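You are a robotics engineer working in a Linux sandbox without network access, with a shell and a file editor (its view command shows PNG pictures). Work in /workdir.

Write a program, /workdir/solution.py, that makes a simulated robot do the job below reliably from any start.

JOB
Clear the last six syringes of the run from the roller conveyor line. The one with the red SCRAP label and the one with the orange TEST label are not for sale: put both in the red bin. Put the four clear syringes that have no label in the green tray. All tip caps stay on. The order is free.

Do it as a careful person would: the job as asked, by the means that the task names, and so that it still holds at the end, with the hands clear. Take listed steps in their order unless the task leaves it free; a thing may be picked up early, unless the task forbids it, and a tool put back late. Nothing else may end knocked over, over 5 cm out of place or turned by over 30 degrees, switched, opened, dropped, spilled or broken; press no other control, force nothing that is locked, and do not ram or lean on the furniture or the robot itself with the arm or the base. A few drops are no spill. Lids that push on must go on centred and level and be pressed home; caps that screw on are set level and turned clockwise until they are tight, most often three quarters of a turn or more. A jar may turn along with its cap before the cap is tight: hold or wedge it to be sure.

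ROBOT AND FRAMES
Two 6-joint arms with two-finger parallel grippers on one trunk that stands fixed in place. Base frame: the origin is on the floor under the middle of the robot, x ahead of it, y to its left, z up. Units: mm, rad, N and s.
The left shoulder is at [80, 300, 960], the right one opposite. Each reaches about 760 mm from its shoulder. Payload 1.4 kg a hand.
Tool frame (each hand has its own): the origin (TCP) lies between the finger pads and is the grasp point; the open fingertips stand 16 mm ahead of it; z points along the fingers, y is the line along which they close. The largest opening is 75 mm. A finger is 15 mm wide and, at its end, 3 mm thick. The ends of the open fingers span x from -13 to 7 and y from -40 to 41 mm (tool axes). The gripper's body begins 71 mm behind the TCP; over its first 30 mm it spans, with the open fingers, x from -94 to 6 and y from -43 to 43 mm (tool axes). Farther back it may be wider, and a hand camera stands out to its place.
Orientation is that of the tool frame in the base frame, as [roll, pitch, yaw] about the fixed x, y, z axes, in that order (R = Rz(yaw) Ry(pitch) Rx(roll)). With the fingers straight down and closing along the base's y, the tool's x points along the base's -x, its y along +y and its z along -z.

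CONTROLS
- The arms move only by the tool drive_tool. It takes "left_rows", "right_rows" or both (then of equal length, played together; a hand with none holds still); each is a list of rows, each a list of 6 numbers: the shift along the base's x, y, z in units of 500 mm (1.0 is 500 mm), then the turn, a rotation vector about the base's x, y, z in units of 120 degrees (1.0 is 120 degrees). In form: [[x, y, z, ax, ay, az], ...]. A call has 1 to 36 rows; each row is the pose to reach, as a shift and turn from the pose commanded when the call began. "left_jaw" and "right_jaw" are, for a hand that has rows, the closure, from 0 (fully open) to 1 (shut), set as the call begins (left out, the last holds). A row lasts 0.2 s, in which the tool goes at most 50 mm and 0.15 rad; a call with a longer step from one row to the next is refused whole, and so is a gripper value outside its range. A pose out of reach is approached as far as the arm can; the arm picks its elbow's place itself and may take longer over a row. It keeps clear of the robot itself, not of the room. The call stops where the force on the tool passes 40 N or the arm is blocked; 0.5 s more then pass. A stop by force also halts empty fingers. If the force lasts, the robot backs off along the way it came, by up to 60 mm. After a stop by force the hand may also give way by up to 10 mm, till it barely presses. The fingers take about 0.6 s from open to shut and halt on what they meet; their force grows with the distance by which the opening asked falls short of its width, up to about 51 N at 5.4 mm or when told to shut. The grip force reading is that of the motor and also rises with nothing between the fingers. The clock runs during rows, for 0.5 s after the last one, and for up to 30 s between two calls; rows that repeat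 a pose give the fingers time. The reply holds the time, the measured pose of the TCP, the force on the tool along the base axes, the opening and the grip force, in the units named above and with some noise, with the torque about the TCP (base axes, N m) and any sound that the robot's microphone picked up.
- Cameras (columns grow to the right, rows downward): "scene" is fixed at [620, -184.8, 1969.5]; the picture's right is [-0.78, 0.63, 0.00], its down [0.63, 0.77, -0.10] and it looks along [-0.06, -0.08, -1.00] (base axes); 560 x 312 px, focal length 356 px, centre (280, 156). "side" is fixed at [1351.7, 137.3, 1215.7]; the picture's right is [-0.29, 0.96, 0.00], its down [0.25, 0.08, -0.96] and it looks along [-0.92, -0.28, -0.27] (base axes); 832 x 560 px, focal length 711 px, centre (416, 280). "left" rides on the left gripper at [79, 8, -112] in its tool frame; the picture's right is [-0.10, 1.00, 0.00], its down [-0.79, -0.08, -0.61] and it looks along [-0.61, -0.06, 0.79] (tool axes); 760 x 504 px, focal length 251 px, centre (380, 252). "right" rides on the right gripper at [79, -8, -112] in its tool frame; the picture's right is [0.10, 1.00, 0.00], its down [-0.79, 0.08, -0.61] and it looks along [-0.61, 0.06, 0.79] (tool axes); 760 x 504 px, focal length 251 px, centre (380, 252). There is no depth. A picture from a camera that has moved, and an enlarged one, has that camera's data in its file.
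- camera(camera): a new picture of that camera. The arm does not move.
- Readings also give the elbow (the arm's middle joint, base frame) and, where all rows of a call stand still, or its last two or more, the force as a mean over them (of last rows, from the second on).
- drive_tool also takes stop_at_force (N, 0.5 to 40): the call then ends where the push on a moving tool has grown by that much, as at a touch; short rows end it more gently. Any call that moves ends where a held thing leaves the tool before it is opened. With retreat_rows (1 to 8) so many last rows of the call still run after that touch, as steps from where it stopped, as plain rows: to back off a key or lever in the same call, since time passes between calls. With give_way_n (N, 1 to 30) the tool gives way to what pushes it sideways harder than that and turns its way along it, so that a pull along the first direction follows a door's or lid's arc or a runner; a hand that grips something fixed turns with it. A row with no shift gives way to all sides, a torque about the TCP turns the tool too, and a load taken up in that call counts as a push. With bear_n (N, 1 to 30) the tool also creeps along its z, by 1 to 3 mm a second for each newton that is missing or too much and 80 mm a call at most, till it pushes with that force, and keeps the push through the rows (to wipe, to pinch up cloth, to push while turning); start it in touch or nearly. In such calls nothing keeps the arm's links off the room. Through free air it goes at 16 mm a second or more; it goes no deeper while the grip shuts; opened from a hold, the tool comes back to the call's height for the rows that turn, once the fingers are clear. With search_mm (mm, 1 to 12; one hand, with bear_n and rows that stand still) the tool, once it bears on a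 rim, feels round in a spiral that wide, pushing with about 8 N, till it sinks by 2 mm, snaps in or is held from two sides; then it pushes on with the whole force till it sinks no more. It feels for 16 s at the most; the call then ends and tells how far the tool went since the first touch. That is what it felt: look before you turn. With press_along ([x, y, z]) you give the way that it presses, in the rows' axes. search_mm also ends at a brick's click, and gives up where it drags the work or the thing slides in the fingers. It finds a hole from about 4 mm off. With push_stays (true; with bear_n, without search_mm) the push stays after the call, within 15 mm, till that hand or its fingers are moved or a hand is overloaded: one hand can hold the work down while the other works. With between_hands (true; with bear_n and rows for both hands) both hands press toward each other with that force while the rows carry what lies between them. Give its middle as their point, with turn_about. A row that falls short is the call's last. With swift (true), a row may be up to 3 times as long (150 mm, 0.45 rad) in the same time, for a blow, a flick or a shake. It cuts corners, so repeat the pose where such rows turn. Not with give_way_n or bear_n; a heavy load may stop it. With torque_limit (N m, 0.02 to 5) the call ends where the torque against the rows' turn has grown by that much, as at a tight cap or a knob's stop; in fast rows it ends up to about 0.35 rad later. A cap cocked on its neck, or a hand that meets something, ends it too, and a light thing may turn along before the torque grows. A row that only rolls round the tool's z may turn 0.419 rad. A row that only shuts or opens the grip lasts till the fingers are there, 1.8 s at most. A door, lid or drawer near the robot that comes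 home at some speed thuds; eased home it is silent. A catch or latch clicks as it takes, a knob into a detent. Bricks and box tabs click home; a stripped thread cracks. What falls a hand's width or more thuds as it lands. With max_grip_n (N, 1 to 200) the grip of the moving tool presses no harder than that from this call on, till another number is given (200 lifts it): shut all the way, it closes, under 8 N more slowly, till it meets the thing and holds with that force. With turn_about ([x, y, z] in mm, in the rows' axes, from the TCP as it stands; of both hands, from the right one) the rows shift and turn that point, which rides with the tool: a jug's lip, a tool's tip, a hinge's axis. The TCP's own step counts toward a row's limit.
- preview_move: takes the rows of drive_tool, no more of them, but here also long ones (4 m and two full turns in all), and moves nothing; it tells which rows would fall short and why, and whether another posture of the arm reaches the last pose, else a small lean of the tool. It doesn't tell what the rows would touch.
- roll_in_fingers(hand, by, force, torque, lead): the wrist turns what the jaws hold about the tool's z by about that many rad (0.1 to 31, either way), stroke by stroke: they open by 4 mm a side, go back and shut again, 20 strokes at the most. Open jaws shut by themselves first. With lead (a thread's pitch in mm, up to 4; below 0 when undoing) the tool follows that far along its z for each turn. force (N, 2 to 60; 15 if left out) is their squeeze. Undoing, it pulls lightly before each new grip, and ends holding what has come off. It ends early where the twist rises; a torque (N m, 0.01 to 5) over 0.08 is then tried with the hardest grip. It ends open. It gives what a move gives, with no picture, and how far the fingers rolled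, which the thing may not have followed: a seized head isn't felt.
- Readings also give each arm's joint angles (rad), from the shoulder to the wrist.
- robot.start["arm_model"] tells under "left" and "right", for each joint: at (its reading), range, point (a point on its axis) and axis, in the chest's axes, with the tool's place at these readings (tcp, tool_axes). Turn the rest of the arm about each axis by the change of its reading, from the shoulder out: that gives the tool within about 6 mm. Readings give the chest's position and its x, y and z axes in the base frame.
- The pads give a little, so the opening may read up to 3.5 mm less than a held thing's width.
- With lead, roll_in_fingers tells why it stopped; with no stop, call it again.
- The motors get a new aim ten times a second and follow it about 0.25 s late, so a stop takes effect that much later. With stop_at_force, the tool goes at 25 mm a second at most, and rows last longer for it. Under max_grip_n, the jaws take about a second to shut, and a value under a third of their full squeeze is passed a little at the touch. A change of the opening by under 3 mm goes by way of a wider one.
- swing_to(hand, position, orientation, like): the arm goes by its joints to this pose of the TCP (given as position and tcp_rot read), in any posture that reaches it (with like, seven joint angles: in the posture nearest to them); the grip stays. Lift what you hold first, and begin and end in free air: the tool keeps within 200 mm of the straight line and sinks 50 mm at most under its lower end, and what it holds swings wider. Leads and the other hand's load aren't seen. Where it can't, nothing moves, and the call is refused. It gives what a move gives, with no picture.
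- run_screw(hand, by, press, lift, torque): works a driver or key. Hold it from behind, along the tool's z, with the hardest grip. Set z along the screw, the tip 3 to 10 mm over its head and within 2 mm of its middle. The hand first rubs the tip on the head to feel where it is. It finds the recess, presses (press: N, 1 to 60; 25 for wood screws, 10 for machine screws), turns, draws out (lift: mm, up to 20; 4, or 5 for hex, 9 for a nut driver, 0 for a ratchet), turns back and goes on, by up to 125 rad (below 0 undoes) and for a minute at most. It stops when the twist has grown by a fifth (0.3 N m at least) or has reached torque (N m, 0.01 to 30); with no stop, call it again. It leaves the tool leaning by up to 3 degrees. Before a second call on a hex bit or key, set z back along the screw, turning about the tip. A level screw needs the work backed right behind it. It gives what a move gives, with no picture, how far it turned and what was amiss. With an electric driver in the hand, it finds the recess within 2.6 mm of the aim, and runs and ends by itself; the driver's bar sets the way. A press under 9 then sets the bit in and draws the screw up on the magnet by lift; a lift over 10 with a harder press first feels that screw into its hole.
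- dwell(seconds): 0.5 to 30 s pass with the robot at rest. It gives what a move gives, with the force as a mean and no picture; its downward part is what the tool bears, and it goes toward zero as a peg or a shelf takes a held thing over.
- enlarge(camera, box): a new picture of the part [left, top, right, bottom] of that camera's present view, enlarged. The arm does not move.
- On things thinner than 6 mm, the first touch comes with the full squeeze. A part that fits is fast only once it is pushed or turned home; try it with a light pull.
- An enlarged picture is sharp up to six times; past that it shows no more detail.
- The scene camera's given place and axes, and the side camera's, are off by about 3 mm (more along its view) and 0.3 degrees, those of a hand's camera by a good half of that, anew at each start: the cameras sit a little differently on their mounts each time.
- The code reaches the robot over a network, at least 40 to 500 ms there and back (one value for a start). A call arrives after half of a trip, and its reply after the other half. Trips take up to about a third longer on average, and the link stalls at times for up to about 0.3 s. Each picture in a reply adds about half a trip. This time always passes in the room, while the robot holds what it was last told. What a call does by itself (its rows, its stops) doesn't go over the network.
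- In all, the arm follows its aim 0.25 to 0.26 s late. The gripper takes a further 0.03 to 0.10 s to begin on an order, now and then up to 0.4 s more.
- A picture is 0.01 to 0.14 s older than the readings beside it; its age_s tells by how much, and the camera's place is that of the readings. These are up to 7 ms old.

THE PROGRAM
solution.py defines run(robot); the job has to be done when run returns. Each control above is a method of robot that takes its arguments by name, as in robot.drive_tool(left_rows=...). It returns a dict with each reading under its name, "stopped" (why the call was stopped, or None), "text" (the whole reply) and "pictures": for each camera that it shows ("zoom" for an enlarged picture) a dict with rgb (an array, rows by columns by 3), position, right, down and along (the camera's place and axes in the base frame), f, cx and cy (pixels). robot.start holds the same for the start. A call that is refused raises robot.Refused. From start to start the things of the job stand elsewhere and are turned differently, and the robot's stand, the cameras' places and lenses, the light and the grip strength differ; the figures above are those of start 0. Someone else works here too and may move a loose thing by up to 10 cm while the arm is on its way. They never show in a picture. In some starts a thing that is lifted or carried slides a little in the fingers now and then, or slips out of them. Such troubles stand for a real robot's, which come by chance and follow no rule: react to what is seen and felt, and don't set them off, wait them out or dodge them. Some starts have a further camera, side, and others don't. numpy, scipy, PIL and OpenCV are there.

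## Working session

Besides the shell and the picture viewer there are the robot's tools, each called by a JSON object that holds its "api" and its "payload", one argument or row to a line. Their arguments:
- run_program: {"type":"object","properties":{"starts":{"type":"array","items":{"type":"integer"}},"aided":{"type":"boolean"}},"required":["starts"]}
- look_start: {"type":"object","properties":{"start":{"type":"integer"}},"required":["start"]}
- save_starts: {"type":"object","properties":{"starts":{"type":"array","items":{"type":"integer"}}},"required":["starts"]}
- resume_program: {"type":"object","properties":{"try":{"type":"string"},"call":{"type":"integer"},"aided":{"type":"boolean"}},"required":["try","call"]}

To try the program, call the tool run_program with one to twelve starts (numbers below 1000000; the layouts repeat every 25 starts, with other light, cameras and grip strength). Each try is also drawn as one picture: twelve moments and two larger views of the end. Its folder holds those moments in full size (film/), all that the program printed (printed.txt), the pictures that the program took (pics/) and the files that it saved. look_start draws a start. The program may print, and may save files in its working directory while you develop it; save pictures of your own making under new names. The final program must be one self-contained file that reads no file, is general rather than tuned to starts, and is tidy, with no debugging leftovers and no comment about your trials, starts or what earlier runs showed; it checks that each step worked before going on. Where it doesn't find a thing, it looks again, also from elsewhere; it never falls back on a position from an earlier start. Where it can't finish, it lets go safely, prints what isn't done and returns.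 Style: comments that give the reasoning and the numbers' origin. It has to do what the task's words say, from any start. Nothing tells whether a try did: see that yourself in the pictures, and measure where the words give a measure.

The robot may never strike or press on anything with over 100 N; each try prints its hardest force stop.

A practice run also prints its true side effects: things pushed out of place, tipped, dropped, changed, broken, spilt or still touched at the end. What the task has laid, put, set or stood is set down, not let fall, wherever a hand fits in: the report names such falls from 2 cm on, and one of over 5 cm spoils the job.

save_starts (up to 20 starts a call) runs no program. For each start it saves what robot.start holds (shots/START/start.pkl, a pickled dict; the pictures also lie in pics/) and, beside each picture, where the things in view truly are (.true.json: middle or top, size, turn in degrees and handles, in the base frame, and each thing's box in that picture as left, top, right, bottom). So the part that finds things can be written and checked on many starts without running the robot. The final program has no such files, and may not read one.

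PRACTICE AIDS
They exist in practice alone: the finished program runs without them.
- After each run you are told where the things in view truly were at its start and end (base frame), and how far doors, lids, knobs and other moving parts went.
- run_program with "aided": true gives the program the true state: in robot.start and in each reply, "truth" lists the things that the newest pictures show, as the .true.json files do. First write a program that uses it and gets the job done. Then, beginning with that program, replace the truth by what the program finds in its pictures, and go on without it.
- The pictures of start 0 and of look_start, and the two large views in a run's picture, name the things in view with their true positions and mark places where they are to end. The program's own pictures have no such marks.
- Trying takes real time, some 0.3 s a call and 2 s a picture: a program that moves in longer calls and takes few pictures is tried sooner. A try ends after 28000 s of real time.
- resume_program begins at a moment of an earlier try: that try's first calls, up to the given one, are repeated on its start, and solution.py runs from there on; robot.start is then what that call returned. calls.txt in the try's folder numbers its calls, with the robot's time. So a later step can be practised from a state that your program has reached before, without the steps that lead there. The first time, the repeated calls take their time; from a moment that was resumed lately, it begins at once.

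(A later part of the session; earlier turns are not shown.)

```bash
cd /workdir; grep -B12 -A1 TROUBLE runs/015_start53/notes.txt | cut -c1-100; grep -B3 TROUBLE runs/015_start54/notes.txt | cut -c1-100; tail -32 runs/015_start54/notes.txt | grep -v find_ | cut -c1-100; cat runs/015_start*/notes.txt | grep ' load ' | awk '{print $3,$4}' | tr '\n' ';' | cut -c1-2500
```

```text
 22.8 release 6 [0.  0.  4.5] [-13. -39. -12.] 72.0
 30.1  fit 6 sight* 0.82 0.63 [-0.5  4.5 -0.4] [-0.3  1.2  1. ]
 30.1 load 0.97/78 0.97/76 [ 0.8 -0.  -0. ] [-0.  -0.4  0. ]
 30.1 release 6 [0.  0.  4.5] [-13. -39. -12.] 67.0
 32.7  fit 7 sight* 0.83 0.71 [ 0.4 -0.1 -0. ] [-0.1 -0.  -0. ]
 32.7 load 0.99/80 0.99/76 [ 0.2 -0.  -0. ] [-0.  -0.2  0. ]
 32.7 release 6 [0.  0.  4.5] [-13. -40. -12.] 67.0
 34.0 down [-0.7 -0.6 -1.3]
 35.2 down [ 0.4  1.9 -0.6]
 36.4 down [ 1.  -0.5  2.3]
 37.7 down [-1.4  0.5 -3.9]
 38.9 down [1.9 0.2 7.5]
 38.9 TROUBLE something is in the way of the syringe
 40.7 release 5 [0. 0. 2.] [-57. -40.  -6.] 107.0
 72.8 release 81 [ 0.   0.  30.1] [-26. -47. -30.] 29.0
 80.6  fit 13 sight* 0.77 0.48 [1.6 2.4 0.6] [0.7 1.  1.4]
 80.6 load 0.42/35 0.48/36 [-8.1 -0.2  0.8] [ 0.1 -1.5 -0.4]
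 80.6 TROUBLE the syringe sits askew in the fingers
--
 89.4 release 103 [ 0.   0.  38.9] [-25. -48. -36.] 33.0
102.3  fit 14 sight* 0.76 0.46 [-0.2  0.1  0.3] [-0.1  0.1  0. ]
102.3 load 0.41/36 0.53/41 [-19.8  -0.1   1. ] [-0.3  4.6 -1.2]
102.3 TROUBLE the syringe sits askew in the fingers
--
111.2 release 103 [ 0.   0.  38.9] [-25. -48. -36.] 32.0
124.5  fit 15 sight* 0.75 0.46 [ 0.2 -0.1  0.2] [ 0.1  0.  -0. ]
124.5 load 0.37/32 0.50/44 [-18.4  -0.3   0.2] [-0.4  6.6 -1. ]
124.5 TROUBLE the syringe sits askew in the fingers
385.6 release 106 [ 0.   0.  37.9] [-36. -40. -36.] 31.0
388.3 down [ 0.8 -0.9 -4.3]
389.7 down [-0.1  0.4  1.7]
391.1 down [-0.1 -0.7  0. ]
392.8 down [0.5 1.1 0.7]
395.2 opened 24.4
404.0 spot [ 625. -325.  874.] 155 0.82 0.96 0.86 L0.00
404.0 spot [ 601. -389.  874.] 155 0.82 0.95 0.85 L0.00
404.0 spot [ 639. -300.  874.] 155 0.81 0.95 0.71 L0.00
404.0 spot [ 613. -357.  874.] 160 0.79 0.96 0.71 L0.00
404.0 spot [ 701. -170.  874.] 160 0.58 0.94 0.82 L0.97
404.0 spot [  10. -446.  902.] -140 0.40 0.48 0.29 L0.00
404.0 spot [ 715. -115.  874.] 180 0.35 0.47 0.36 L0.96
404.0 survey 5 [(618.0, -346.0, 158), (706.0, -156.0, 2)]
411.8 spot [ 602. -389.  874.] 155 0.82 0.95 0.81 L0.00
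411.8 spot [ 625. -324.  874.] 155 0.81 0.96 0.84 L0.00
411.8 spot [ 640. -300.  874.] 155 0.81 0.93 0.70 L0.00
411.8 spot [ 613. -357.  874.] 160 0.79 0.96 0.82 L0.00
411.8 spot [ 701. -170.  874.] 160 0.58 0.94 0.83 L0.97
411.8 spot [ 715. -115.  874.] 180 0.35 0.45 0.39 L0.96
411.8 spot [   8. -457.  902.] -95 0.33 0.29 0.12 L0.00
411.8 survey 5 [(618.0, -346.0, 158), (706.0, -156.0, 2)]
420.1  fit 52 overviews* 0.00 0.00 [0. 0. 0.] [0. 0. 0.]
420.1 spot [ 592. -398.  875.] 155 0.86 0.88 0.51 L0.00
420.1 spot [ 617. -335.  874.] 155 0.83 0.88 0.71 L0.00
420.1 spot [ 607. -367.  874.] 155 0.82 0.93 0.61 L0.00
420.1 spot [ 625. -307.  875.] 155 0.80 0.93 0.63 L0.00
420.1 spot [ 796. -495.  901.] 0 0.47 0.65 0.32 L0.00
420.1 spot [ 656. -287.  874.] 160 0.43 0.40 0.22 L0.00
420.1 survey 6 [(618.0, -346.0, 158), (706.0, -156.0, 2)]
0.98/48 0.98/48;0.96/47 0.96/46;0.94/46 0.96/46;0.93/42 0.93/41;0.96/43 0.98/41;0.95/41 0.98/41;1.00/42 1.00/42;0.88/38 0.88/38;0.98/40 1.00/41;0.95/62 0.97/62;0.94/59 0.91/59;0.97/63 0.98/64;0.98/42 1.00/43;0.86/38 0.54/32;0.82/36 0.67/39;1.00/61 0.98/62;0.94/60 0.47/43;0.98/63 0.98/62;0.98/51 0.98/51;0.87/45 0.87/47;0.92/49 0.87/46;0.82/33 0.88/36;0.97/38 1.00/41;1.00/39 1.00/38;0.91/42 0.93/41;0.87/40 0.91/39;0.93/41 0.93/40;0.92/55 0.95/57;0.90/52 0.95/56;0.97/57 0.95/57;0.96/47 0.96/46;0.80/39 0.89/42;0.91/43 0.94/45;0.96/128 0.96/129;0.95/128 0.96/130;0.96/128 0.95/128;0.94/51 0.93/51;0.86/49 0.77/33;0.91/52 0.89/51;1.00/54 0.82/53;0.89/50 0.80/41;0.96/54 0.92/49;0.99/83 0.99/83;0.93/79 0.92/79;0.96/82 0.94/79;0.95/139 0.95/140;0.79/119 0.87/127;0.99/145 0.99/145;0.96/135 0.97/137;0.92/131 0.93/132;0.96/136 0.96/136;0.97/149 0.97/151;0.85/133 0.93/143;0.97/149 0.98/151;0.99/78 0.99/79;0.99/79 0.96/74;0.96/78 0.90/71;0.96/89 0.96/86;0.93/83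 0.94/83;0.99/88 0.95/80;0.96/96 0.96/96;0.92/91 0.85/86;0.84/85 0.95/93;0.95/91 0.95/90;0.81/77 0.94/89;0.94/89 0.51/50;0.97/93 0.95/89;0.86/82 0.86/84;0.96/91 0.57/62;0.95/95 0.94/92;0.86/85 0.88/87;0.85/82 0.59/60;0.96/78 0.98/80;0.94/76 1.00/80;0.94/76 0.95/76;0.99/79 1.00/80;0.97/78 0.97/76;0.99/80 0.99/76;0.97/78 0.97/76;0.98/79 0.99/77;0.97/84 0.98/85;0.97/85 0.84/54;0.93/82 0.98/88;0.96/108 0.99/111;0.94/108 0.45/70;0.95/109 1.00/114;0.95/88 0.98/86;0.87/82 0.46/37;0.98/90 0.50/56;0.97/99 0.97/99;0.90/92 0.71/94;0.87/90 0.60/55;0.96/80 0.98/80;0.96/81 0.96/81;0.99/82 0.99/82;0.92/86 0.93/85;0.95/87 0.98/91;0.97/90 0.96/90;0.55/42 0.63/64;0.42/35 0.48/36;0.41/36 0.53/41;0.37/32 0.50/44;0.97/61 0.97/61;0.95/60 0.82/50;0.97/62 0.95/61;0.95/113 0.93/112;0.82/99 0.79/95;0.92/110 0.45/69;0.96/97 0.95/95;0.95/96 0.97/95;0.93/93 0.76/81;0.97/84 0.98/86;0.91/82 0.92/79;0.94/84 0.53/45;0.99/84 0.99/84;0.89/75 0.81/70;0.98/81 0.53/55;
```

```bash
cd /workdir; ls; wc -l src/*; cat mk.sh; cat src/a_geometry.py src/b_arm.py
```

```text
calls.py
dev.py
dev_aided.py
dl.py
dv.py
e1.py
e2.py
e3.py
e4.py
e4s.py
ed.py
fits.py
fric.py
fric2.py
held.py
kin.py
lib.py
loads.py
mk.sh
mosaic.py
nn.sh
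nudge.py
old
pics
reach.py
replay.py
runs
shots
solution.py
src
start0
sv.py
t1.py
t2.py
t_far.py
t_fing.py
t_fit.py
t_load.py
t_plan.py
t_reach.py
t_spot.py
t_survey.py
tk.py
truth.py
view
x_cap.py
x_two.py
  106 src/a_geometry.py
  127 src/b_arm.py
  265 src/c_vision.py
  136 src/d_cell.py
  162 src/e_survey.py
  130 src/f_motion.py
  131 src/g_plan.py
  368 src/h_job.py
 1425 total
#!/bin/bash
cat src/*.py $@ > solution.py; python -m pyflakes solution.py 2>/dev/null; python -c "import ast;ast.parse(open('solution.py').read())"
import itertools
from contextlib import suppress
from dataclasses import dataclass

import cv2
import numpy as np
from scipy.linalg import eigh
from scipy.spatial.transform import Rotation

DEG = np.pi / 180
UP = np.array([0.0, 0.0, 1.0])

# Sizes of the cell's fixed parts and of the goods (mm), measured in enlarged pictures.
TABLE_Z = 860.0
ROLLER_Z, ROLLER_R, ROLLER_HALF, PITCH = 879.0, 10.5, 47.5, 31.75
VALLEY_Z = 890.3        # axis of a barrel that rests on two rollers
BARREL_R, FLANGE_R, HALF_LENGTH = 9.0, 13.5, 75.0
LABEL = (-38.0, 14.0)   # the coloured stretch of a label, from the syringe's middle
LYING = 11.0            # a syringe on a flat floor: its middle above that floor
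WALL = 2.5              # walls and floors of tray and bin
TRAY_SIZE, BIN_SIZE = (176.0, 142.0, 20.0), (185.0, 125.0, 75.0)
LANE, RIB_HALF, RIB_TOP = 34.0, 50.0, 16.0
GAP_HALF, RAIL_TOP = 55.0, 885.0    # the rails on both sides of the rollers
RAIL_HALF, LINE_HALF, LINE_TOP = 78.0, 118.0, 890.0     # the covers outside these

COUNT = 6
FARTHEST = 800.0        # mm from the arm's foot; it grasps nothing farther off
GRIP_FORCE = 30.0       # N
SLACK = 20.0            # mm of reach to keep in hand, for the arm's sag and for corrections
TRAVEL_GAP = 20.0       # mm between the travelling hand and anything else


# ---------------------------------------------------------------- poses

def pose(R, p):
    """4 x 4 poses from rotations and places; like most helpers here it takes batches."""
    R, p = np.asarray(R, float), np.asarray(p, float)
    T = np.zeros(np.broadcast_shapes(R.shape[:-2], p.shape[:-1]) + (4, 4))
    T[..., :3, :3], T[..., :3, 3], T[..., 3, 3] = R, p, 1.0
    return T


def turn(vector):
    """Rotation matrices from rotation vectors."""
    vector = np.asarray(vector, float)
    return Rotation.from_rotvec(vector.reshape(-1, 3)).as_matrix().reshape(vector.shape + (3,))


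def about(axis, angle):
    return turn(np.multiply.outer(angle, np.eye(3)[axis]))


def turn_of(R):
    return Rotation.from_matrix(R).as_rotvec()


def level(x, y, z, heading):
    return pose(about(2, heading), np.stack(np.broadcast_arrays(x, y, z), -1))


def heading_of(T):
    return np.arctan2(T[..., 1, 0], T[..., 0, 0])


def shifted(T, shift):
    return pose(T[..., :3, :3], T[..., :3, 3] + shift)


def carry(T, points):
    """Points given in the frame T, in T's parent frame."""
    return points @ np.swapaxes(T[..., :3, :3], -1, -2) + T[..., None, :3, 3]


def place_in(T, point):
    """A point of the parent frame, in the frame T."""
    return (point - T[:3, 3]) @ T[:3, :3]


def unit(v):
    return v / np.linalg.norm(v, axis=-1, keepdims=True)


def wrap(angle):
    return (angle + np.pi) % (2 * np.pi) - np.pi


def ramp(value, zero, one):
    return np.clip((value - zero) / (one - zero), 0, 1)


def grid(*axes):
    """Every combination of the given values, one flat array per axis."""
    return [a.ravel() for a in np.meshgrid(*axes, indexing="ij")]


def polyline(corners, spacing):
    corners = np.asarray(corners, float)
    parts = [np.linspace(a, b, int(np.ceil(np.linalg.norm(b - a) / spacing)) or 1, endpoint=False)
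             for a, b in zip(corners, corners[1:])]
    return np.concatenate(parts + [corners[-1:]])


def tool_turn(heading, pitch, roll):
    """Fingers down with the tool's x (the camera's side) at this heading; then rolled about that
    level line and pitched about the closing line. A negative pitch lowers the camera."""
    return about(2, heading) @ about(0, np.pi + np.asarray(roll)) @ about(1, pitch)


# ---------------------------------------------------------------- reach and clearance

class Reach:
    """Closed-form kinematics of the right arm, from the robot's own arm model.

    The first joint swings an upright plane, the next three pitch within it, and the last two
    axes cross in the wrist point, which is fixed in the tool frame."""

    def __init__(self, start):
        model = start["arm_model"]["right"]
        real = [i for i, axis in enumerate(model["axis"]) if np.any(axis)]
        at, self.limits, point, axis = (np.array(model[key], float)[real]
                                        for key in ("at", "range", "point", "axis"))
        chest = pose(np.array(start["chest axes"]).T, start["chest position"])
        point, axis = carry(chest, point), unit(axis) @ chest[:3, :3].T
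        tool = chest @ pose(np.array(model["tool_axes"]).T, model["tcp"])
        wrist = point[5] + axis[5] * ((point[4] - point[5]) @ axis[5])
        self.wrist = place_in(tool, wrist)
        self.foot = point[0]
        outward = np.cross(axis[1], UP)
        chain = np.array([point[1], point[2], point[3], wrist]) - self.foot
        chain = chain @ outward + 1j * chain[:, 2]      # the arm's plane as complex numbers
        self.shoulder, self.links = chain[0], np.abs(np.diff(chain))
        self.point, self.axis, self.at, self.home = point, axis, at, tool
        self.zero = np.zeros(6)
        self.zero = at - self.joints(tool)[0]

    def tool(self, q):
        """The tool's pose at these joint angles."""
        T = np.eye(4)
        for point, R in zip(self.point, turn(self.axis * (q - self.at)[:, None])):
            T = T @ pose(R, point - R @ point)
        return T @ self.home

    def joints(self, T):
        """Joint angles (elbow up) for tool poses, and the stretch left in the arm (mm)."""
        x, z = T[..., :3, 0], T[..., :3, 2]
        wrist = T[..., :3, :3] @ self.wrist + T[..., :3, 3] - self.foot
        outward = unit(wrist * [1, 1, 0])
        across = np.cross(UP, outward)
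        last = unit(np.sum(z * outward, -1)[..., None] * outward + z[..., 2:] * UP)
        hand = np.sum(last * outward, -1) + 1j * last[..., 2]
        upper, lower, short = self.links
        span = np.sum(wrist * outward, -1) + 1j * wrist[..., 2] - short * hand - self.shoulder
        bend = np.arccos(np.clip((abs(span) ** 2 - upper ** 2 - lower ** 2) / (2 * upper * lower), -1, 1))
        rise = np.angle(span) + np.arctan2(lower * np.sin(bend), upper + lower * np.cos(bend))
        fifth = np.cross(across, last)
        q = np.stack([np.arctan2(outward[..., 1], outward[..., 0]), -rise, bend,
                      rise - bend - np.angle(hand), -np.arcsin(np.clip(np.sum(z * across, -1), -1, 1)),
                      np.arctan2(np.sum(np.cross(fifth, x) * z, -1), np.sum(fifth * x, -1))], -1)
        middle = self.limits.mean(1)
        return wrap(q + self.zero - middle) + middle, upper + lower - abs(span)

    def slack(self, T, joints=slice(None)):
        """How far poses are from the edge of the workspace, in mm. A joint's spare angle counts
        by a lever of 150 mm, about the distance from the wrist to the fingertips."""
        q, stretch = self.joints(T)
        spare = np.minimum(q - self.limits[:, 0], self.limits[:, 1] - q)[..., joints].min(-1)
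        return np.minimum(stretch, 150 * spare)

    def bearing(self, p):
        """Heading from places back to the arm's foot: there the last joint is in mid-range."""
        return np.arctan2(self.foot[1] - p[..., 1], self.foot[0] - p[..., 0])

    def leaned(self, T, slack):
        """The poses, each leaned outward about its TCP just enough to have that much slack."""
        axis = np.cross(UP, unit((self.foot - T[:, :3, 3]) * [1, 1, 0]))
        leans = np.arange(0, 60, 0.25) * DEG
        tries = pose(turn(axis[:, None] * leans[:, None]) @ T[:, None, :3, :3], T[:, None, :3, 3])
        # A lean that gains less than 0.3 mm a degree is not worth making.
        worth = np.minimum(self.slack(tries, [3]), slack) - 0.3 * leans / DEG
        return tries[np.arange(len(T)), worth.argmax(1)]


# A finger's outline in the tool frame, measured in pictures: for some heights z, its edge on
# the camera's side, its sloping back edge, and its thickness.
FINGER_Z = np.array([-55.0, -44.0, -31.0, -12.0, 16.0])
FINGER_FRONT = np.array([12.0, 11.0, 10.0, 8.4, 6.0])
FINGER_BACK = np.array([-92.0, -67.0, -47.0, -29.0, -6.0])
FINGER_THICK = np.array([19.0, 15.5, 11.0, 5.5, 2.5])
TIP = np.array([0.0, 0.0, 16.0])


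def hand_points(opening):
    """Points on the fingers, the gripper's body, the camera and its rod, in the tool frame."""
    points = []
    for z in (16, 13, 10, 6, 2, -3, -9, -16, -24, -33, -44, -55):
        front, back, thick = (np.interp(z, FINGER_Z, v) for v in (FINGER_FRONT, FINGER_BACK, FINGER_THICK))
        for side in (-1, 1):
            y = side * (opening / 2 + thick)
            points.append(polyline([[back, y, z], [front, y, z]], 6 if z > 0 else 16))
    for back, front, y, z in ((-94, 8, 45, -66), (-94, 8, 45, -84), (-94, 8, 45, -101),
                              (-77, -11, 35, -125), (-77, -11, 35, -165)):
        points.append(polyline([[front, -y, z], [front, y, z], [back, y, z], [back, -y, z], [front, -y, z]], 18))
    points.append(polyline([[-14, -5, -109], [72, -8, -109]], 11))
    points.append(np.array([(x, y, z) for y in (-19, -8, 3)
                            for x, z in ((71, -120), (89, -106), (102, -123), (84, -137))]))
    return np.concatenate(points)


def block(T, x, y, half_x, half_y, top):
    """An upright obstacle, placed in the frame T: middle, heading, half sizes and top height."""
    return [*carry(T, np.array([[x, y, 0.0]]))[0, :2], heading_of(T), half_x, half_y, top]


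def box_blocks(T, size):
    x, y, top = size[0] / 2, size[1] / 2, TABLE_Z + size[2]
    return ([block(T, 0, 0, x, y, TABLE_Z + WALL)]
            + [block(T, s * (x - WALL / 2), 0, WALL / 2, y, top) for s in (-1, 1)]
            + [block(T, 0, s * (y - WALL / 2), x, WALL / 2, top) for s in (-1, 1)])


def lift_needed(points, margin, blocks):
    """How far each set of points must rise to stay `margin` clear of all blocks and the table.
    Blocks reach down to the floor, so a pose that is clear can also be left straight upward."""
    points = points.astype(np.float32)
    ground = np.full(points.shape[:-1], TABLE_Z, np.float32)
    low, high = (extreme(points[..., :2].reshape(-1, 2), 0, initial=start) for extreme, start in ((np.min, 1e6), (np.max, -1e6)))
    for x, y, heading, half_x, half_y, top in np.float32(blocks):
        if np.any(np.maximum(low - (x, y), (x, y) - high) > half_x + half_y + 2 * np.max(margin)):
            continue
        dx, dy, c, s = points[..., 0] - x, points[..., 1] - y, np.cos(heading), np.sin(heading)
        over = (abs(c * dx + s * dy) < half_x + margin) & (abs(c * dy - s * dx) < half_y + margin)
        ground[over] = np.maximum(ground[over], top)
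    return (ground + margin - points[..., 2]).max(-1)
```

```bash
cd /workdir; cat src/c_vision.py src/d_cell.py
```

```text
# ---------------------------------------------------------------- pictures

LIGHT, BLUE, GREEN, RED = range(4)      # the channels of View.features
ANY = 4                                 # stands for a change of either sign in any of them


class View:
    """A picture with its camera."""

    def __init__(self, picture):
        axes = np.column_stack([picture[key] for key in ("right", "down", "along")])
        self.camera = pose(Rotation.from_matrix(axes).as_matrix(), picture["position"])
        self.f = picture["f"]
        self.centre = np.array([picture["cx"], picture["cy"]]) - 0.5    # arrays index pixel middles
        self.rgb = picture["rgb"]
        self.size = np.array(self.rgb.shape[1::-1])
        # Logarithms turn contrasts into differences that do not depend on the exposure; the
        # offset keeps the grain of black parts small. Barrels and both labels are light in the
        # red channel, where the rollers are dark.
        r, g, b = cv2.split(np.log(cv2.GaussianBlur(np.float32(self.rgb), (0, 0), 0.7) + 25))
        self.features = cv2.merge([r, b, np.minimum(g - r, g - b), r - np.maximum(g, b)])

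    @property
    def eye(self):
        return self.camera[:3, 3]

    def depth(self, points):
        return (points - self.eye) @ self.camera[:3, 2]

    def pixels(self, points):
        local = (points - self.eye) @ self.camera[:3, :3]
        return self.centre + self.f * local[..., :2] / np.maximum(local[..., 2:], 1.0)

    def shows(self, points, border=0):
        px = self.pixels(points)
        return (self.depth(points) > 15) & np.all((px >= border) & (px <= self.size - 1 - border), -1)

    def on_plane(self, px, z):
        rays = np.insert((px - self.centre) / self.f, 2, 1.0, -1) @ self.camera[:3, :3].T
        return self.eye + rays * (z - self.eye[2]) / rays[..., 2:]


def sample(image, px):
    px = np.float32(px)
    return cv2.remap(image, px[..., 0], px[..., 1], cv2.INTER_LINEAR, borderMode=cv2.BORDER_REPLICATE)


@dataclass
class Edges:
    """Points at which a model expects an edge, with the edge's normal in the picture. A step has
    `gain` x `channel` higher on the inner side; a ridge is a thin light line of that half width."""
    points: np.ndarray
    normals: np.ndarray
    channel: np.ndarray
    gain: np.ndarray
    ridge: np.ndarray

    @staticmethod
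    def along(view, corners, spacing, channel, gain, ridge=0.0):
        """Edges along a line that runs clockwise round its thing in the picture, `spacing` px apart."""
        fine = polyline(corners, 0.5)
        steps = np.diff(view.pixels(fine), axis=0)
        length = np.linalg.norm(steps, axis=1) * view.shows(fine[1:], 3)
        marks = np.flatnonzero(np.diff(np.cumsum(length) // spacing, prepend=0))
        normals = steps[marks] @ [[0, -1], [1, 0]] / length[marks, None]
        same = np.ones(len(marks))
        return Edges(fine[marks], normals, np.full(len(marks), channel), gain * same,
                     ridge * view.f / view.depth(fine[marks]))

    @staticmethod
    def joined(parts):
        return Edges(*(np.concatenate(v) for v in zip(*(vars(part).values() for part in parts))))

    def only(self, chosen):
        return Edges(*(v[chosen] for v in vars(self).values()))


def silhouette(view, points):
    """The closed, clockwise line of those points of a convex solid that bound it in the picture."""
    points = points[view.depth(points) > 15]
    if len(points) < 3:
        return points[:0]
    order = cv2.convexHull(np.float32(view.pixels(points)), returnPoints=False).ravel()
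    return points[np.append(order, order[0])]


def painted(view, things):
    """A picture of which thing (1, 2, ...; each a list of convex solids) covers each pixel."""
    image = np.zeros(view.size[::-1], np.uint8)
    for number, solids in enumerate(things, 1):
        for solid in solids:
            line = silhouette(view, solid)
            if len(line):
                cv2.fillConvexPoly(image, np.int32(np.round(view.pixels(line) * 4)), number, shift=2)
    return image


def look_up(image, px):
    px = np.clip(np.round(px).astype(int), 0, np.array(image.shape[1::-1]) - 1)
    return image[px[..., 1], px[..., 0]]


def uncovered(view, solids):
    """A filter that drops the edges which these solids may cover."""
    covered = cv2.dilate(painted(view, [solids]), np.ones((7, 7)))
    return lambda edges: edges and edges.only(look_up(covered, view.pixels(edges.points)) == 0)


def outlines(view, things, spacing=6):
    """The visible outlines of things, each given as (convex solids, channel, gain)."""
    things = sorted(things, key=lambda thing: -np.linalg.norm(thing[0][0].mean(0) - view.eye))
    owner = painted(view, [thing[0] for thing in things])
    parts = []
    for number, (solids, channel, gain) in enumerate(things, 1):
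        for solid in solids:
            line = silhouette(view, solid)
            if len(line):
                edges = Edges.along(view, line, spacing, channel, gain)
                px, out = view.pixels(edges.points), 2.5 * edges.normals
                parts.append(edges.only((look_up(owner, px - out) == number) & (look_up(owner, px + out) < number)))
    return Edges.joined(parts) if parts else None


def revolved(T, profile):
    """A convex solid of revolution about T's x axis, from (x, radius) pairs."""
    angles = np.arange(24) * 15 * DEG
    return carry(T, np.array([(x, r * np.cos(a), r * np.sin(a)) for x, r in profile for a in angles]))


# Barrel with its shoulder, tip cap, and flange with the plunger's disc; x points to the cap.
SYRINGE_PARTS = (((-66, BARREL_R), (30, BARREL_R), (34.5, 7.5), (37.5, 4.5)),
                 ((37.5, 4.2), (72, 3.1), (HALF_LENGTH, 1.8)),
                 ((-HALF_LENGTH, 12), (-68, FLANGE_R), (-65.5, FLANGE_R)))


def syringe_solids(T):
    return [revolved(T, part) for part in SYRINGE_PARTS]


def rollers(line, first, last):
    """These rollers, as things for `outlines`: blue, with black gaps between them."""
    profile = ((-ROLLER_HALF, 9), (1.5 - ROLLER_HALF, ROLLER_R), (ROLLER_HALF - 1.5, ROLLER_R), (ROLLER_HALF, 9))
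    return [([revolved(line @ level(0, k * PITCH, 0, 0), profile)], BLUE, 4.0) for k in range(first, last + 1)]


def hand_solids(T, opening):
    """Both fingers in convex slices, and the gripper's body. In pictures the gap between the
    fingers is 1.6 mm wider than the opening reads."""
    solids = [np.array(list(itertools.product((-94, 12), (-46, 46), (-58, -100))), float)]
    for side, i in itertools.product((-1, 1), range(len(FINGER_Z) - 1)):
        solids.append(np.array([(x[k], side * (opening / 2 + 0.8 + out * FINGER_THICK[k]), FINGER_Z[k])
                                for k in (i, i + 1) for x in (FINGER_FRONT, FINGER_BACK) for out in (0, 1)]))
    return [carry(T, solid) for solid in solids]


def rounded(size, inset, z):
    """A closed line `inset` mm inside a box's outer wall; the corners have a radius of 8 mm."""
    angles = np.linspace(0, np.pi / 2, 5)
    arcs = [np.c_[sx * (size[0] / 2 - 8) + (8 - inset) * np.cos(angles + k * np.pi / 2),
                  sy * (size[1] / 2 - 8) + (8 - inset) * np.sin(angles + k * np.pi / 2), np.full(5, z)]
            for k, (sx, sy) in enumerate(((1, 1), (-1, 1), (-1, -1), (1, -1)))]
    return np.concatenate(arcs + [arcs[0][:1]])


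def box_solid(T, box):
    return carry(T, np.concatenate([polyline(rounded(box.size, 0, z), 12) for z in (0, box.size[2] - 0.5)]))


def box_edges(view, T, box, spacing=6):
    """A box's outline against the table, and the light tops of its rim and of the tray's ribs.
    The outline's foot is left out, since the steel table mirrors the wall there."""
    line = silhouette(view, box_solid(T, box))
    if not len(line):
        return None
    outline = Edges.along(view, line, spacing, box.channel, 1.4 / box.tint)
    parts = [outline.only(place_in(T, outline.points)[:, 2] > 0.3 * box.size[2])]
    ridges = [rounded(box.size, WALL / 2, box.size[2])]
    if box is TRAY:
        ridges += [np.array([[-RIB_HALF, y, RIB_TOP], [RIB_HALF, y, RIB_TOP]]) for y in (-LANE, 0, LANE)]
    parts += [Edges.along(view, carry(T, ridge), spacing, LIGHT, 6.0, WALL / 2) for ridge in ridges]
    return Edges.joined(parts)


def responses(view, edges, reach):
    """How much the picture looks like each edge, 0 to 1, at offsets of -reach to reach px along
    its normal. Values saturate, so that a glint counts no more than a plain clear edge."""
    pad = 8
    offsets = np.arange(-reach - pad, reach + pad + 1)
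    px = view.pixels(edges.points)[:, None] + offsets[:, None] * edges.normals[:, None]
    sideways = edges.normals[:, None] @ [[0, 1], [-1, 0]]
    profile = sum(sample(view.features, px + k * sideways) for k in (-1.5, 0, 1.5)) / 3
    rows, at = np.arange(len(px))[:, None], np.arange(pad, len(offsets) - pad)
    width = np.clip(np.round(edges.ridge + 1.5).astype(int), 2, pad)[:, None]
    inner, outer = profile[rows, at - width], profile[rows, at + width]
    ridge = profile[rows, at] - (inner + outer) / 2 - abs(inner - outer) / 3
    change = np.where(edges.ridge[:, None, None] > 0, ridge, profile[rows, at - 1] - profile[rows, at + 1])
    change = np.dstack([change, np.linalg.norm(change, axis=-1)])[rows[:, 0], :, edges.channel]
    return np.tanh(np.maximum(change * edges.gain[:, None], 0))


@dataclass
class Fit:
    move: np.ndarray    # takes the model from where it was expected to where the picture shows it
    support: float      # the share of the model's edges that are then found in place
    matches: int        # their number
    weakest: float      # the same share, among the edges that pin down the least certain motion


def twists(shifts=(), turns=()):
    """The ways in which a model may be off, as one standard deviation each: shifts in mm and
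    rotation vectors in rad."""
    return np.array([[*v, 0, 0, 0] for v in shifts] + [[0, 0, 0, *v] for v in turns], float)


def fit_edges(view, edges_at, freedom, pivot):
    """Move a model until its edges lie on those of the picture.

    edges_at(move) gives the edges of the moved model, and `freedom` the twists (about `pivot`)
    that are allowed. A random search over the whole freedom comes first, so that the least
    squares that follow do not settle on a neighbouring roller or rib."""
    def motion(amounts):
        twist = amounts @ freedom
        R = turn(twist[3:])
        return pose(R, pivot + twist[:3] - R @ pivot)

    amounts, random = np.zeros(len(freedom)), np.random.default_rng(0)
    for stage in range(3):
        edges = edges_at(motion(amounts))
        if edges is None or len(edges.points) < 20:
            return Fit(np.eye(4), 0.0, 0, 0.0)
        rows, px = np.arange(len(edges.points)), view.pixels(edges.points)
        slope = np.stack([np.sum((view.pixels(carry(motion(0.01 * one), edges.points)) - px) * edges.normals, 1) / 0.01
                          for one in np.eye(len(freedom))], 1)
        reach = int(np.clip(2.5 * np.percentile(np.linalg.norm(slope, axis=1), 92) + 6, 8, 60)) if stage == 0 else 8
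        response, offsets = responses(view, edges, reach), np.arange(-reach, reach + 1)
        step = np.zeros(len(freedom))
        if stage == 0:
            tries = random.normal(size=(3000, len(freedom)))
            for blur in reach / np.array([7, 10, 14, 20, 28]):
                soft = cv2.GaussianBlur(np.pad(response, ((0, 0), (1, 1))), (int(3 * blur) * 2 + 3, 1), blur)
                soft -= soft.mean(1, keepdims=True)
                soft[:, [0, -1]] = 0
                reached = np.clip(np.round(tries @ slope.T).astype(int) + reach + 1, 0, 2 * reach + 2)
                score = soft[rows, reached].mean(1)
                best = tries[np.argsort(-score * np.exp(-np.sum(tries ** 2, 1) / 80))[:30]]
                jitter = blur * np.linalg.cholesky(np.linalg.inv(slope.T @ slope / len(rows) + blur ** 2 * np.eye(len(step))))
                tries = np.concatenate([best, np.repeat(best, 40, 0) + 0.5 * random.normal(size=(1200, len(step))) @ jitter.T])
            step = tries[0]
        for window in (3.0, 2.0, 1.5, 1.5):
            weight = response ** 3 * np.exp(-0.5 * ((offsets - (slope @ step)[:, None]) / window) ** 2)
            peak = np.clip(weight.argmax(1), 2, 2 * reach - 2)
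            near = peak[:, None] + np.arange(-2, 3)
            local = np.take_along_axis(response, near, 1) ** 3 + 1e-9
            found = np.sum(local * offsets[near], 1) / local.sum(1)
            # Neighbouring edges share their errors, so each counts as if it were 2 px uncertain.
            trust = response[rows, peak] * np.exp(-0.5 * ((found - slope @ step) / window) ** 2) / 2.0 ** 2
            step = np.linalg.solve(slope.T @ (trust[:, None] * slope) + np.eye(len(step)),
                                   slope.T @ (trust * found) - amounts)
        amounts = amounts + step
    in_place = (response[rows, peak] > 0.25) & (abs(found - slope @ step) < 1.5)
    # A box that has slid lengthwise still matches along its sides; only its ends tell.
    found_share = eigh(*(part.T @ part + 4 * np.eye(len(step)) for part in (slope[in_place], slope)), eigvals_only=True)
    return Fit(motion(amounts), in_place.mean(), in_place.sum(), found_share.min())


# ---------------------------------------------------------------- what is known of the cell

@dataclass(frozen=True)
class Box:
    name: str
    size: tuple
    channel: int
    tint: float     # how far its colour channel lies above that of the grey table


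TRAY = Box("green tray", TRAY_SIZE, GREEN, 0.14)
BIN = Box("red bin", BIN_SIZE, RED, 0.6)
LINE = Box("conveyor", (2 * LINE_HALF, np.inf, LINE_TOP - TABLE_Z), BLUE, 0.25)


@dataclass(eq=False)
class Syringe:
    pose: np.ndarray    # at mid-length, x toward the cap
    labelled: bool

    @property
    def box(self):
        return BIN if self.labelled else TRAY

    def coincides(self, other):
        """Whether most of this barrel lies where the other syringe is."""
        barrel = place_in(other.pose, carry(self.pose, np.outer(np.linspace(-65, 35, 11), [1, 0, 0])))
        return np.mean((abs(barrel[:, 0]) < HALF_LENGTH) & (abs(barrel[:, 1]) < 1.5 * BARREL_R)) > 0.5

    def blocks(self):
        z = self.pose[2, 3]
        return [block(self.pose, -70, 0, 5, FLANGE_R, z + FLANGE_R),
                block(self.pose, -14, 0, 52, BARREL_R, z + BARREL_R),
                block(self.pose, 56, 0, 19, 4, z + 4)]


class Cell:
    """The conveyor's frame (x along a roller, y along the line), the boxes' poses and the syringes."""

    def __init__(self, line=None, blocked=()):
        self.line, self.boxes, self.syringes = line, {}, []
        self.blocked = list(blocked)    # places where something unseen stopped a syringe on its way down

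    @property
    def complete(self):
        return self.line is not None and len(self.boxes) == 2

    def blocks(self, without=None):
        if not self.complete:
            return [block(np.eye(4), 0, 0, 2000, 2000, TABLE_Z + BIN_SIZE[2])]
        # The rollers' crowns are left out: the fingertips are meant to touch them.
        found = [block(self.line, side * (LINE_HALF + inner) / 2, 0, (LINE_HALF - inner) / 2, 900, top)
                 for side in (-1, 1) for inner, top in ((GAP_HALF, RAIL_TOP), (RAIL_HALF, LINE_TOP))]
        found.append(block(self.line, 0, 0, LINE_HALF, 900, ROLLER_Z - 4))
        found += [block(self.boxes[TRAY], 0, y, RIB_HALF, WALL / 2, TABLE_Z + RIB_TOP) for y in (-LANE, 0, LANE)]
        found += [wall for box, T in self.boxes.items() for wall in box_blocks(T, box.size)]
        return found + [part for s in self.syringes if s is not without for part in s.blocks()]

    def beyond(self, box, points):
        """How far points lie outside a box's walls, seen from above; negative inside."""
        return (abs(place_in(self.boxes[box], points)[..., :2]) - np.array(box.size[:2]) / 2).max(-1)

    def box_round(self, point):
        return next((box for box in self.boxes if self.beyond(box, point) < 0), None)

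    def over_line(self, points):
        return abs(place_in(self.line, points)[..., 0]) < LINE_HALF

    def within_bounds(self, points):
        """Where a syringe can have got to: the conveyor, and the table round the boxes."""
        return self.over_line(points) | (np.minimum(self.beyond(TRAY, points), self.beyond(BIN, points)) < 160)

    def in_valley(self, T):
        return bool(self.over_line(T[:3, 3])) and abs(T[2, 3] - VALLEY_Z) < 0.01

    def crowd(self, spots, radius):
        """How many syringes or blocked places lie within that radius of each spot."""
        places = [s.pose[:3, 3] for s in self.syringes] + self.blocked
        return sum(np.linalg.norm(spots[:, :2, 3] - place[:2], axis=1) < radius for place in places)

    def landmark_by(self, syringe):
        place = syringe.pose[:3, 3]
        return LINE if self.over_line(place) else min(self.boxes, key=lambda box: self.beyond(box, place))

    def is_done(self, syringe):
        ends = carry(syringe.pose, np.outer([-HALF_LENGTH, HALF_LENGTH], [1, 0, 0]))
        return self.beyond(syringe.box, ends).max() < 3

    def resting(self, T, eye):
        """The pose of a syringe that is seen from `eye` as if it were at T, on what lies under it."""
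        def at_height(z):
            return level(*(eye + (T[:3, 3] - eye) * (z - eye[2]) / (T[2, 3] - eye[2])), heading_of(T))

        low = at_height(TABLE_Z + WALL + LYING)
        if self.box_round(low[:3, 3]):
            return low
        if not self.over_line(T[:3, 3]):
            return at_height(TABLE_Z + LYING)
        local = np.linalg.inv(self.line) @ at_height(VALLEY_Z)
        valley = (np.floor(local[1, 3] / PITCH) + 0.5) * PITCH
        if abs(local[1, 0]) < np.sin(8 * DEG) and abs(local[0, 3]) < GAP_HALF:
            return self.line @ level(local[0, 3], valley, VALLEY_Z - ROLLER_Z, np.pi * (local[0, 0] < 0))
        return at_height(LINE_TOP + LYING)

    def above_covers(self, edges, eye):
        """Those edges on the conveyor that its side covers do not hide from the eye."""
        points, eye = place_in(self.line, edges.points), place_in(self.line, eye)
        part = np.clip((GAP_HALF - np.sign(eye[0]) * points[:, 0]) / np.maximum(abs(eye[0] - points[:, 0]), 1), 0, 1)
        return edges.only(points[:, 2] + part * (eye[2] - points[:, 2]) > LINE_TOP - ROLLER_Z)

    def contrast(self, T):
        """The channel and gain by which a syringe at T stands out from its ground."""
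        box = self.box_round(T[:3, 3])
        if box:
            return box.channel, -1.2 / box.tint
        return (LIGHT, 4.0) if self.in_valley(T) else (ANY, 3.0)

    def fit_syringe(self, view, T, mm, visible=lambda edges: edges):
        """Fit the outline of a syringe that is expected within some `mm` of T."""
        if self.in_valley(T):
            freedom = twists([mm * T[:3, 0], min(0.2 * mm, 1.5) * T[:3, 1]])
        else:
            freedom = twists([mm * T[:3, 0], 0.6 * mm * T[:3, 1], 0.3 * mm * UP],
                             [0.6 * mm * DEG * UP, 0.4 * mm * DEG * T[:3, 1]])
        channel, gain = self.contrast(T)

        def edges_at(move):
            edges = outlines(view, [(syringe_solids(move @ T), channel, gain)], 3)
            if edges and channel == RED:
                # A label does not show against the red bin.
                edges = edges.only(np.digitize(place_in(move @ T, edges.points)[:, 0], LABEL) != 1)
            return visible(edges)

        return fit_edges(view, edges_at, freedom, T[:3, 3])
```

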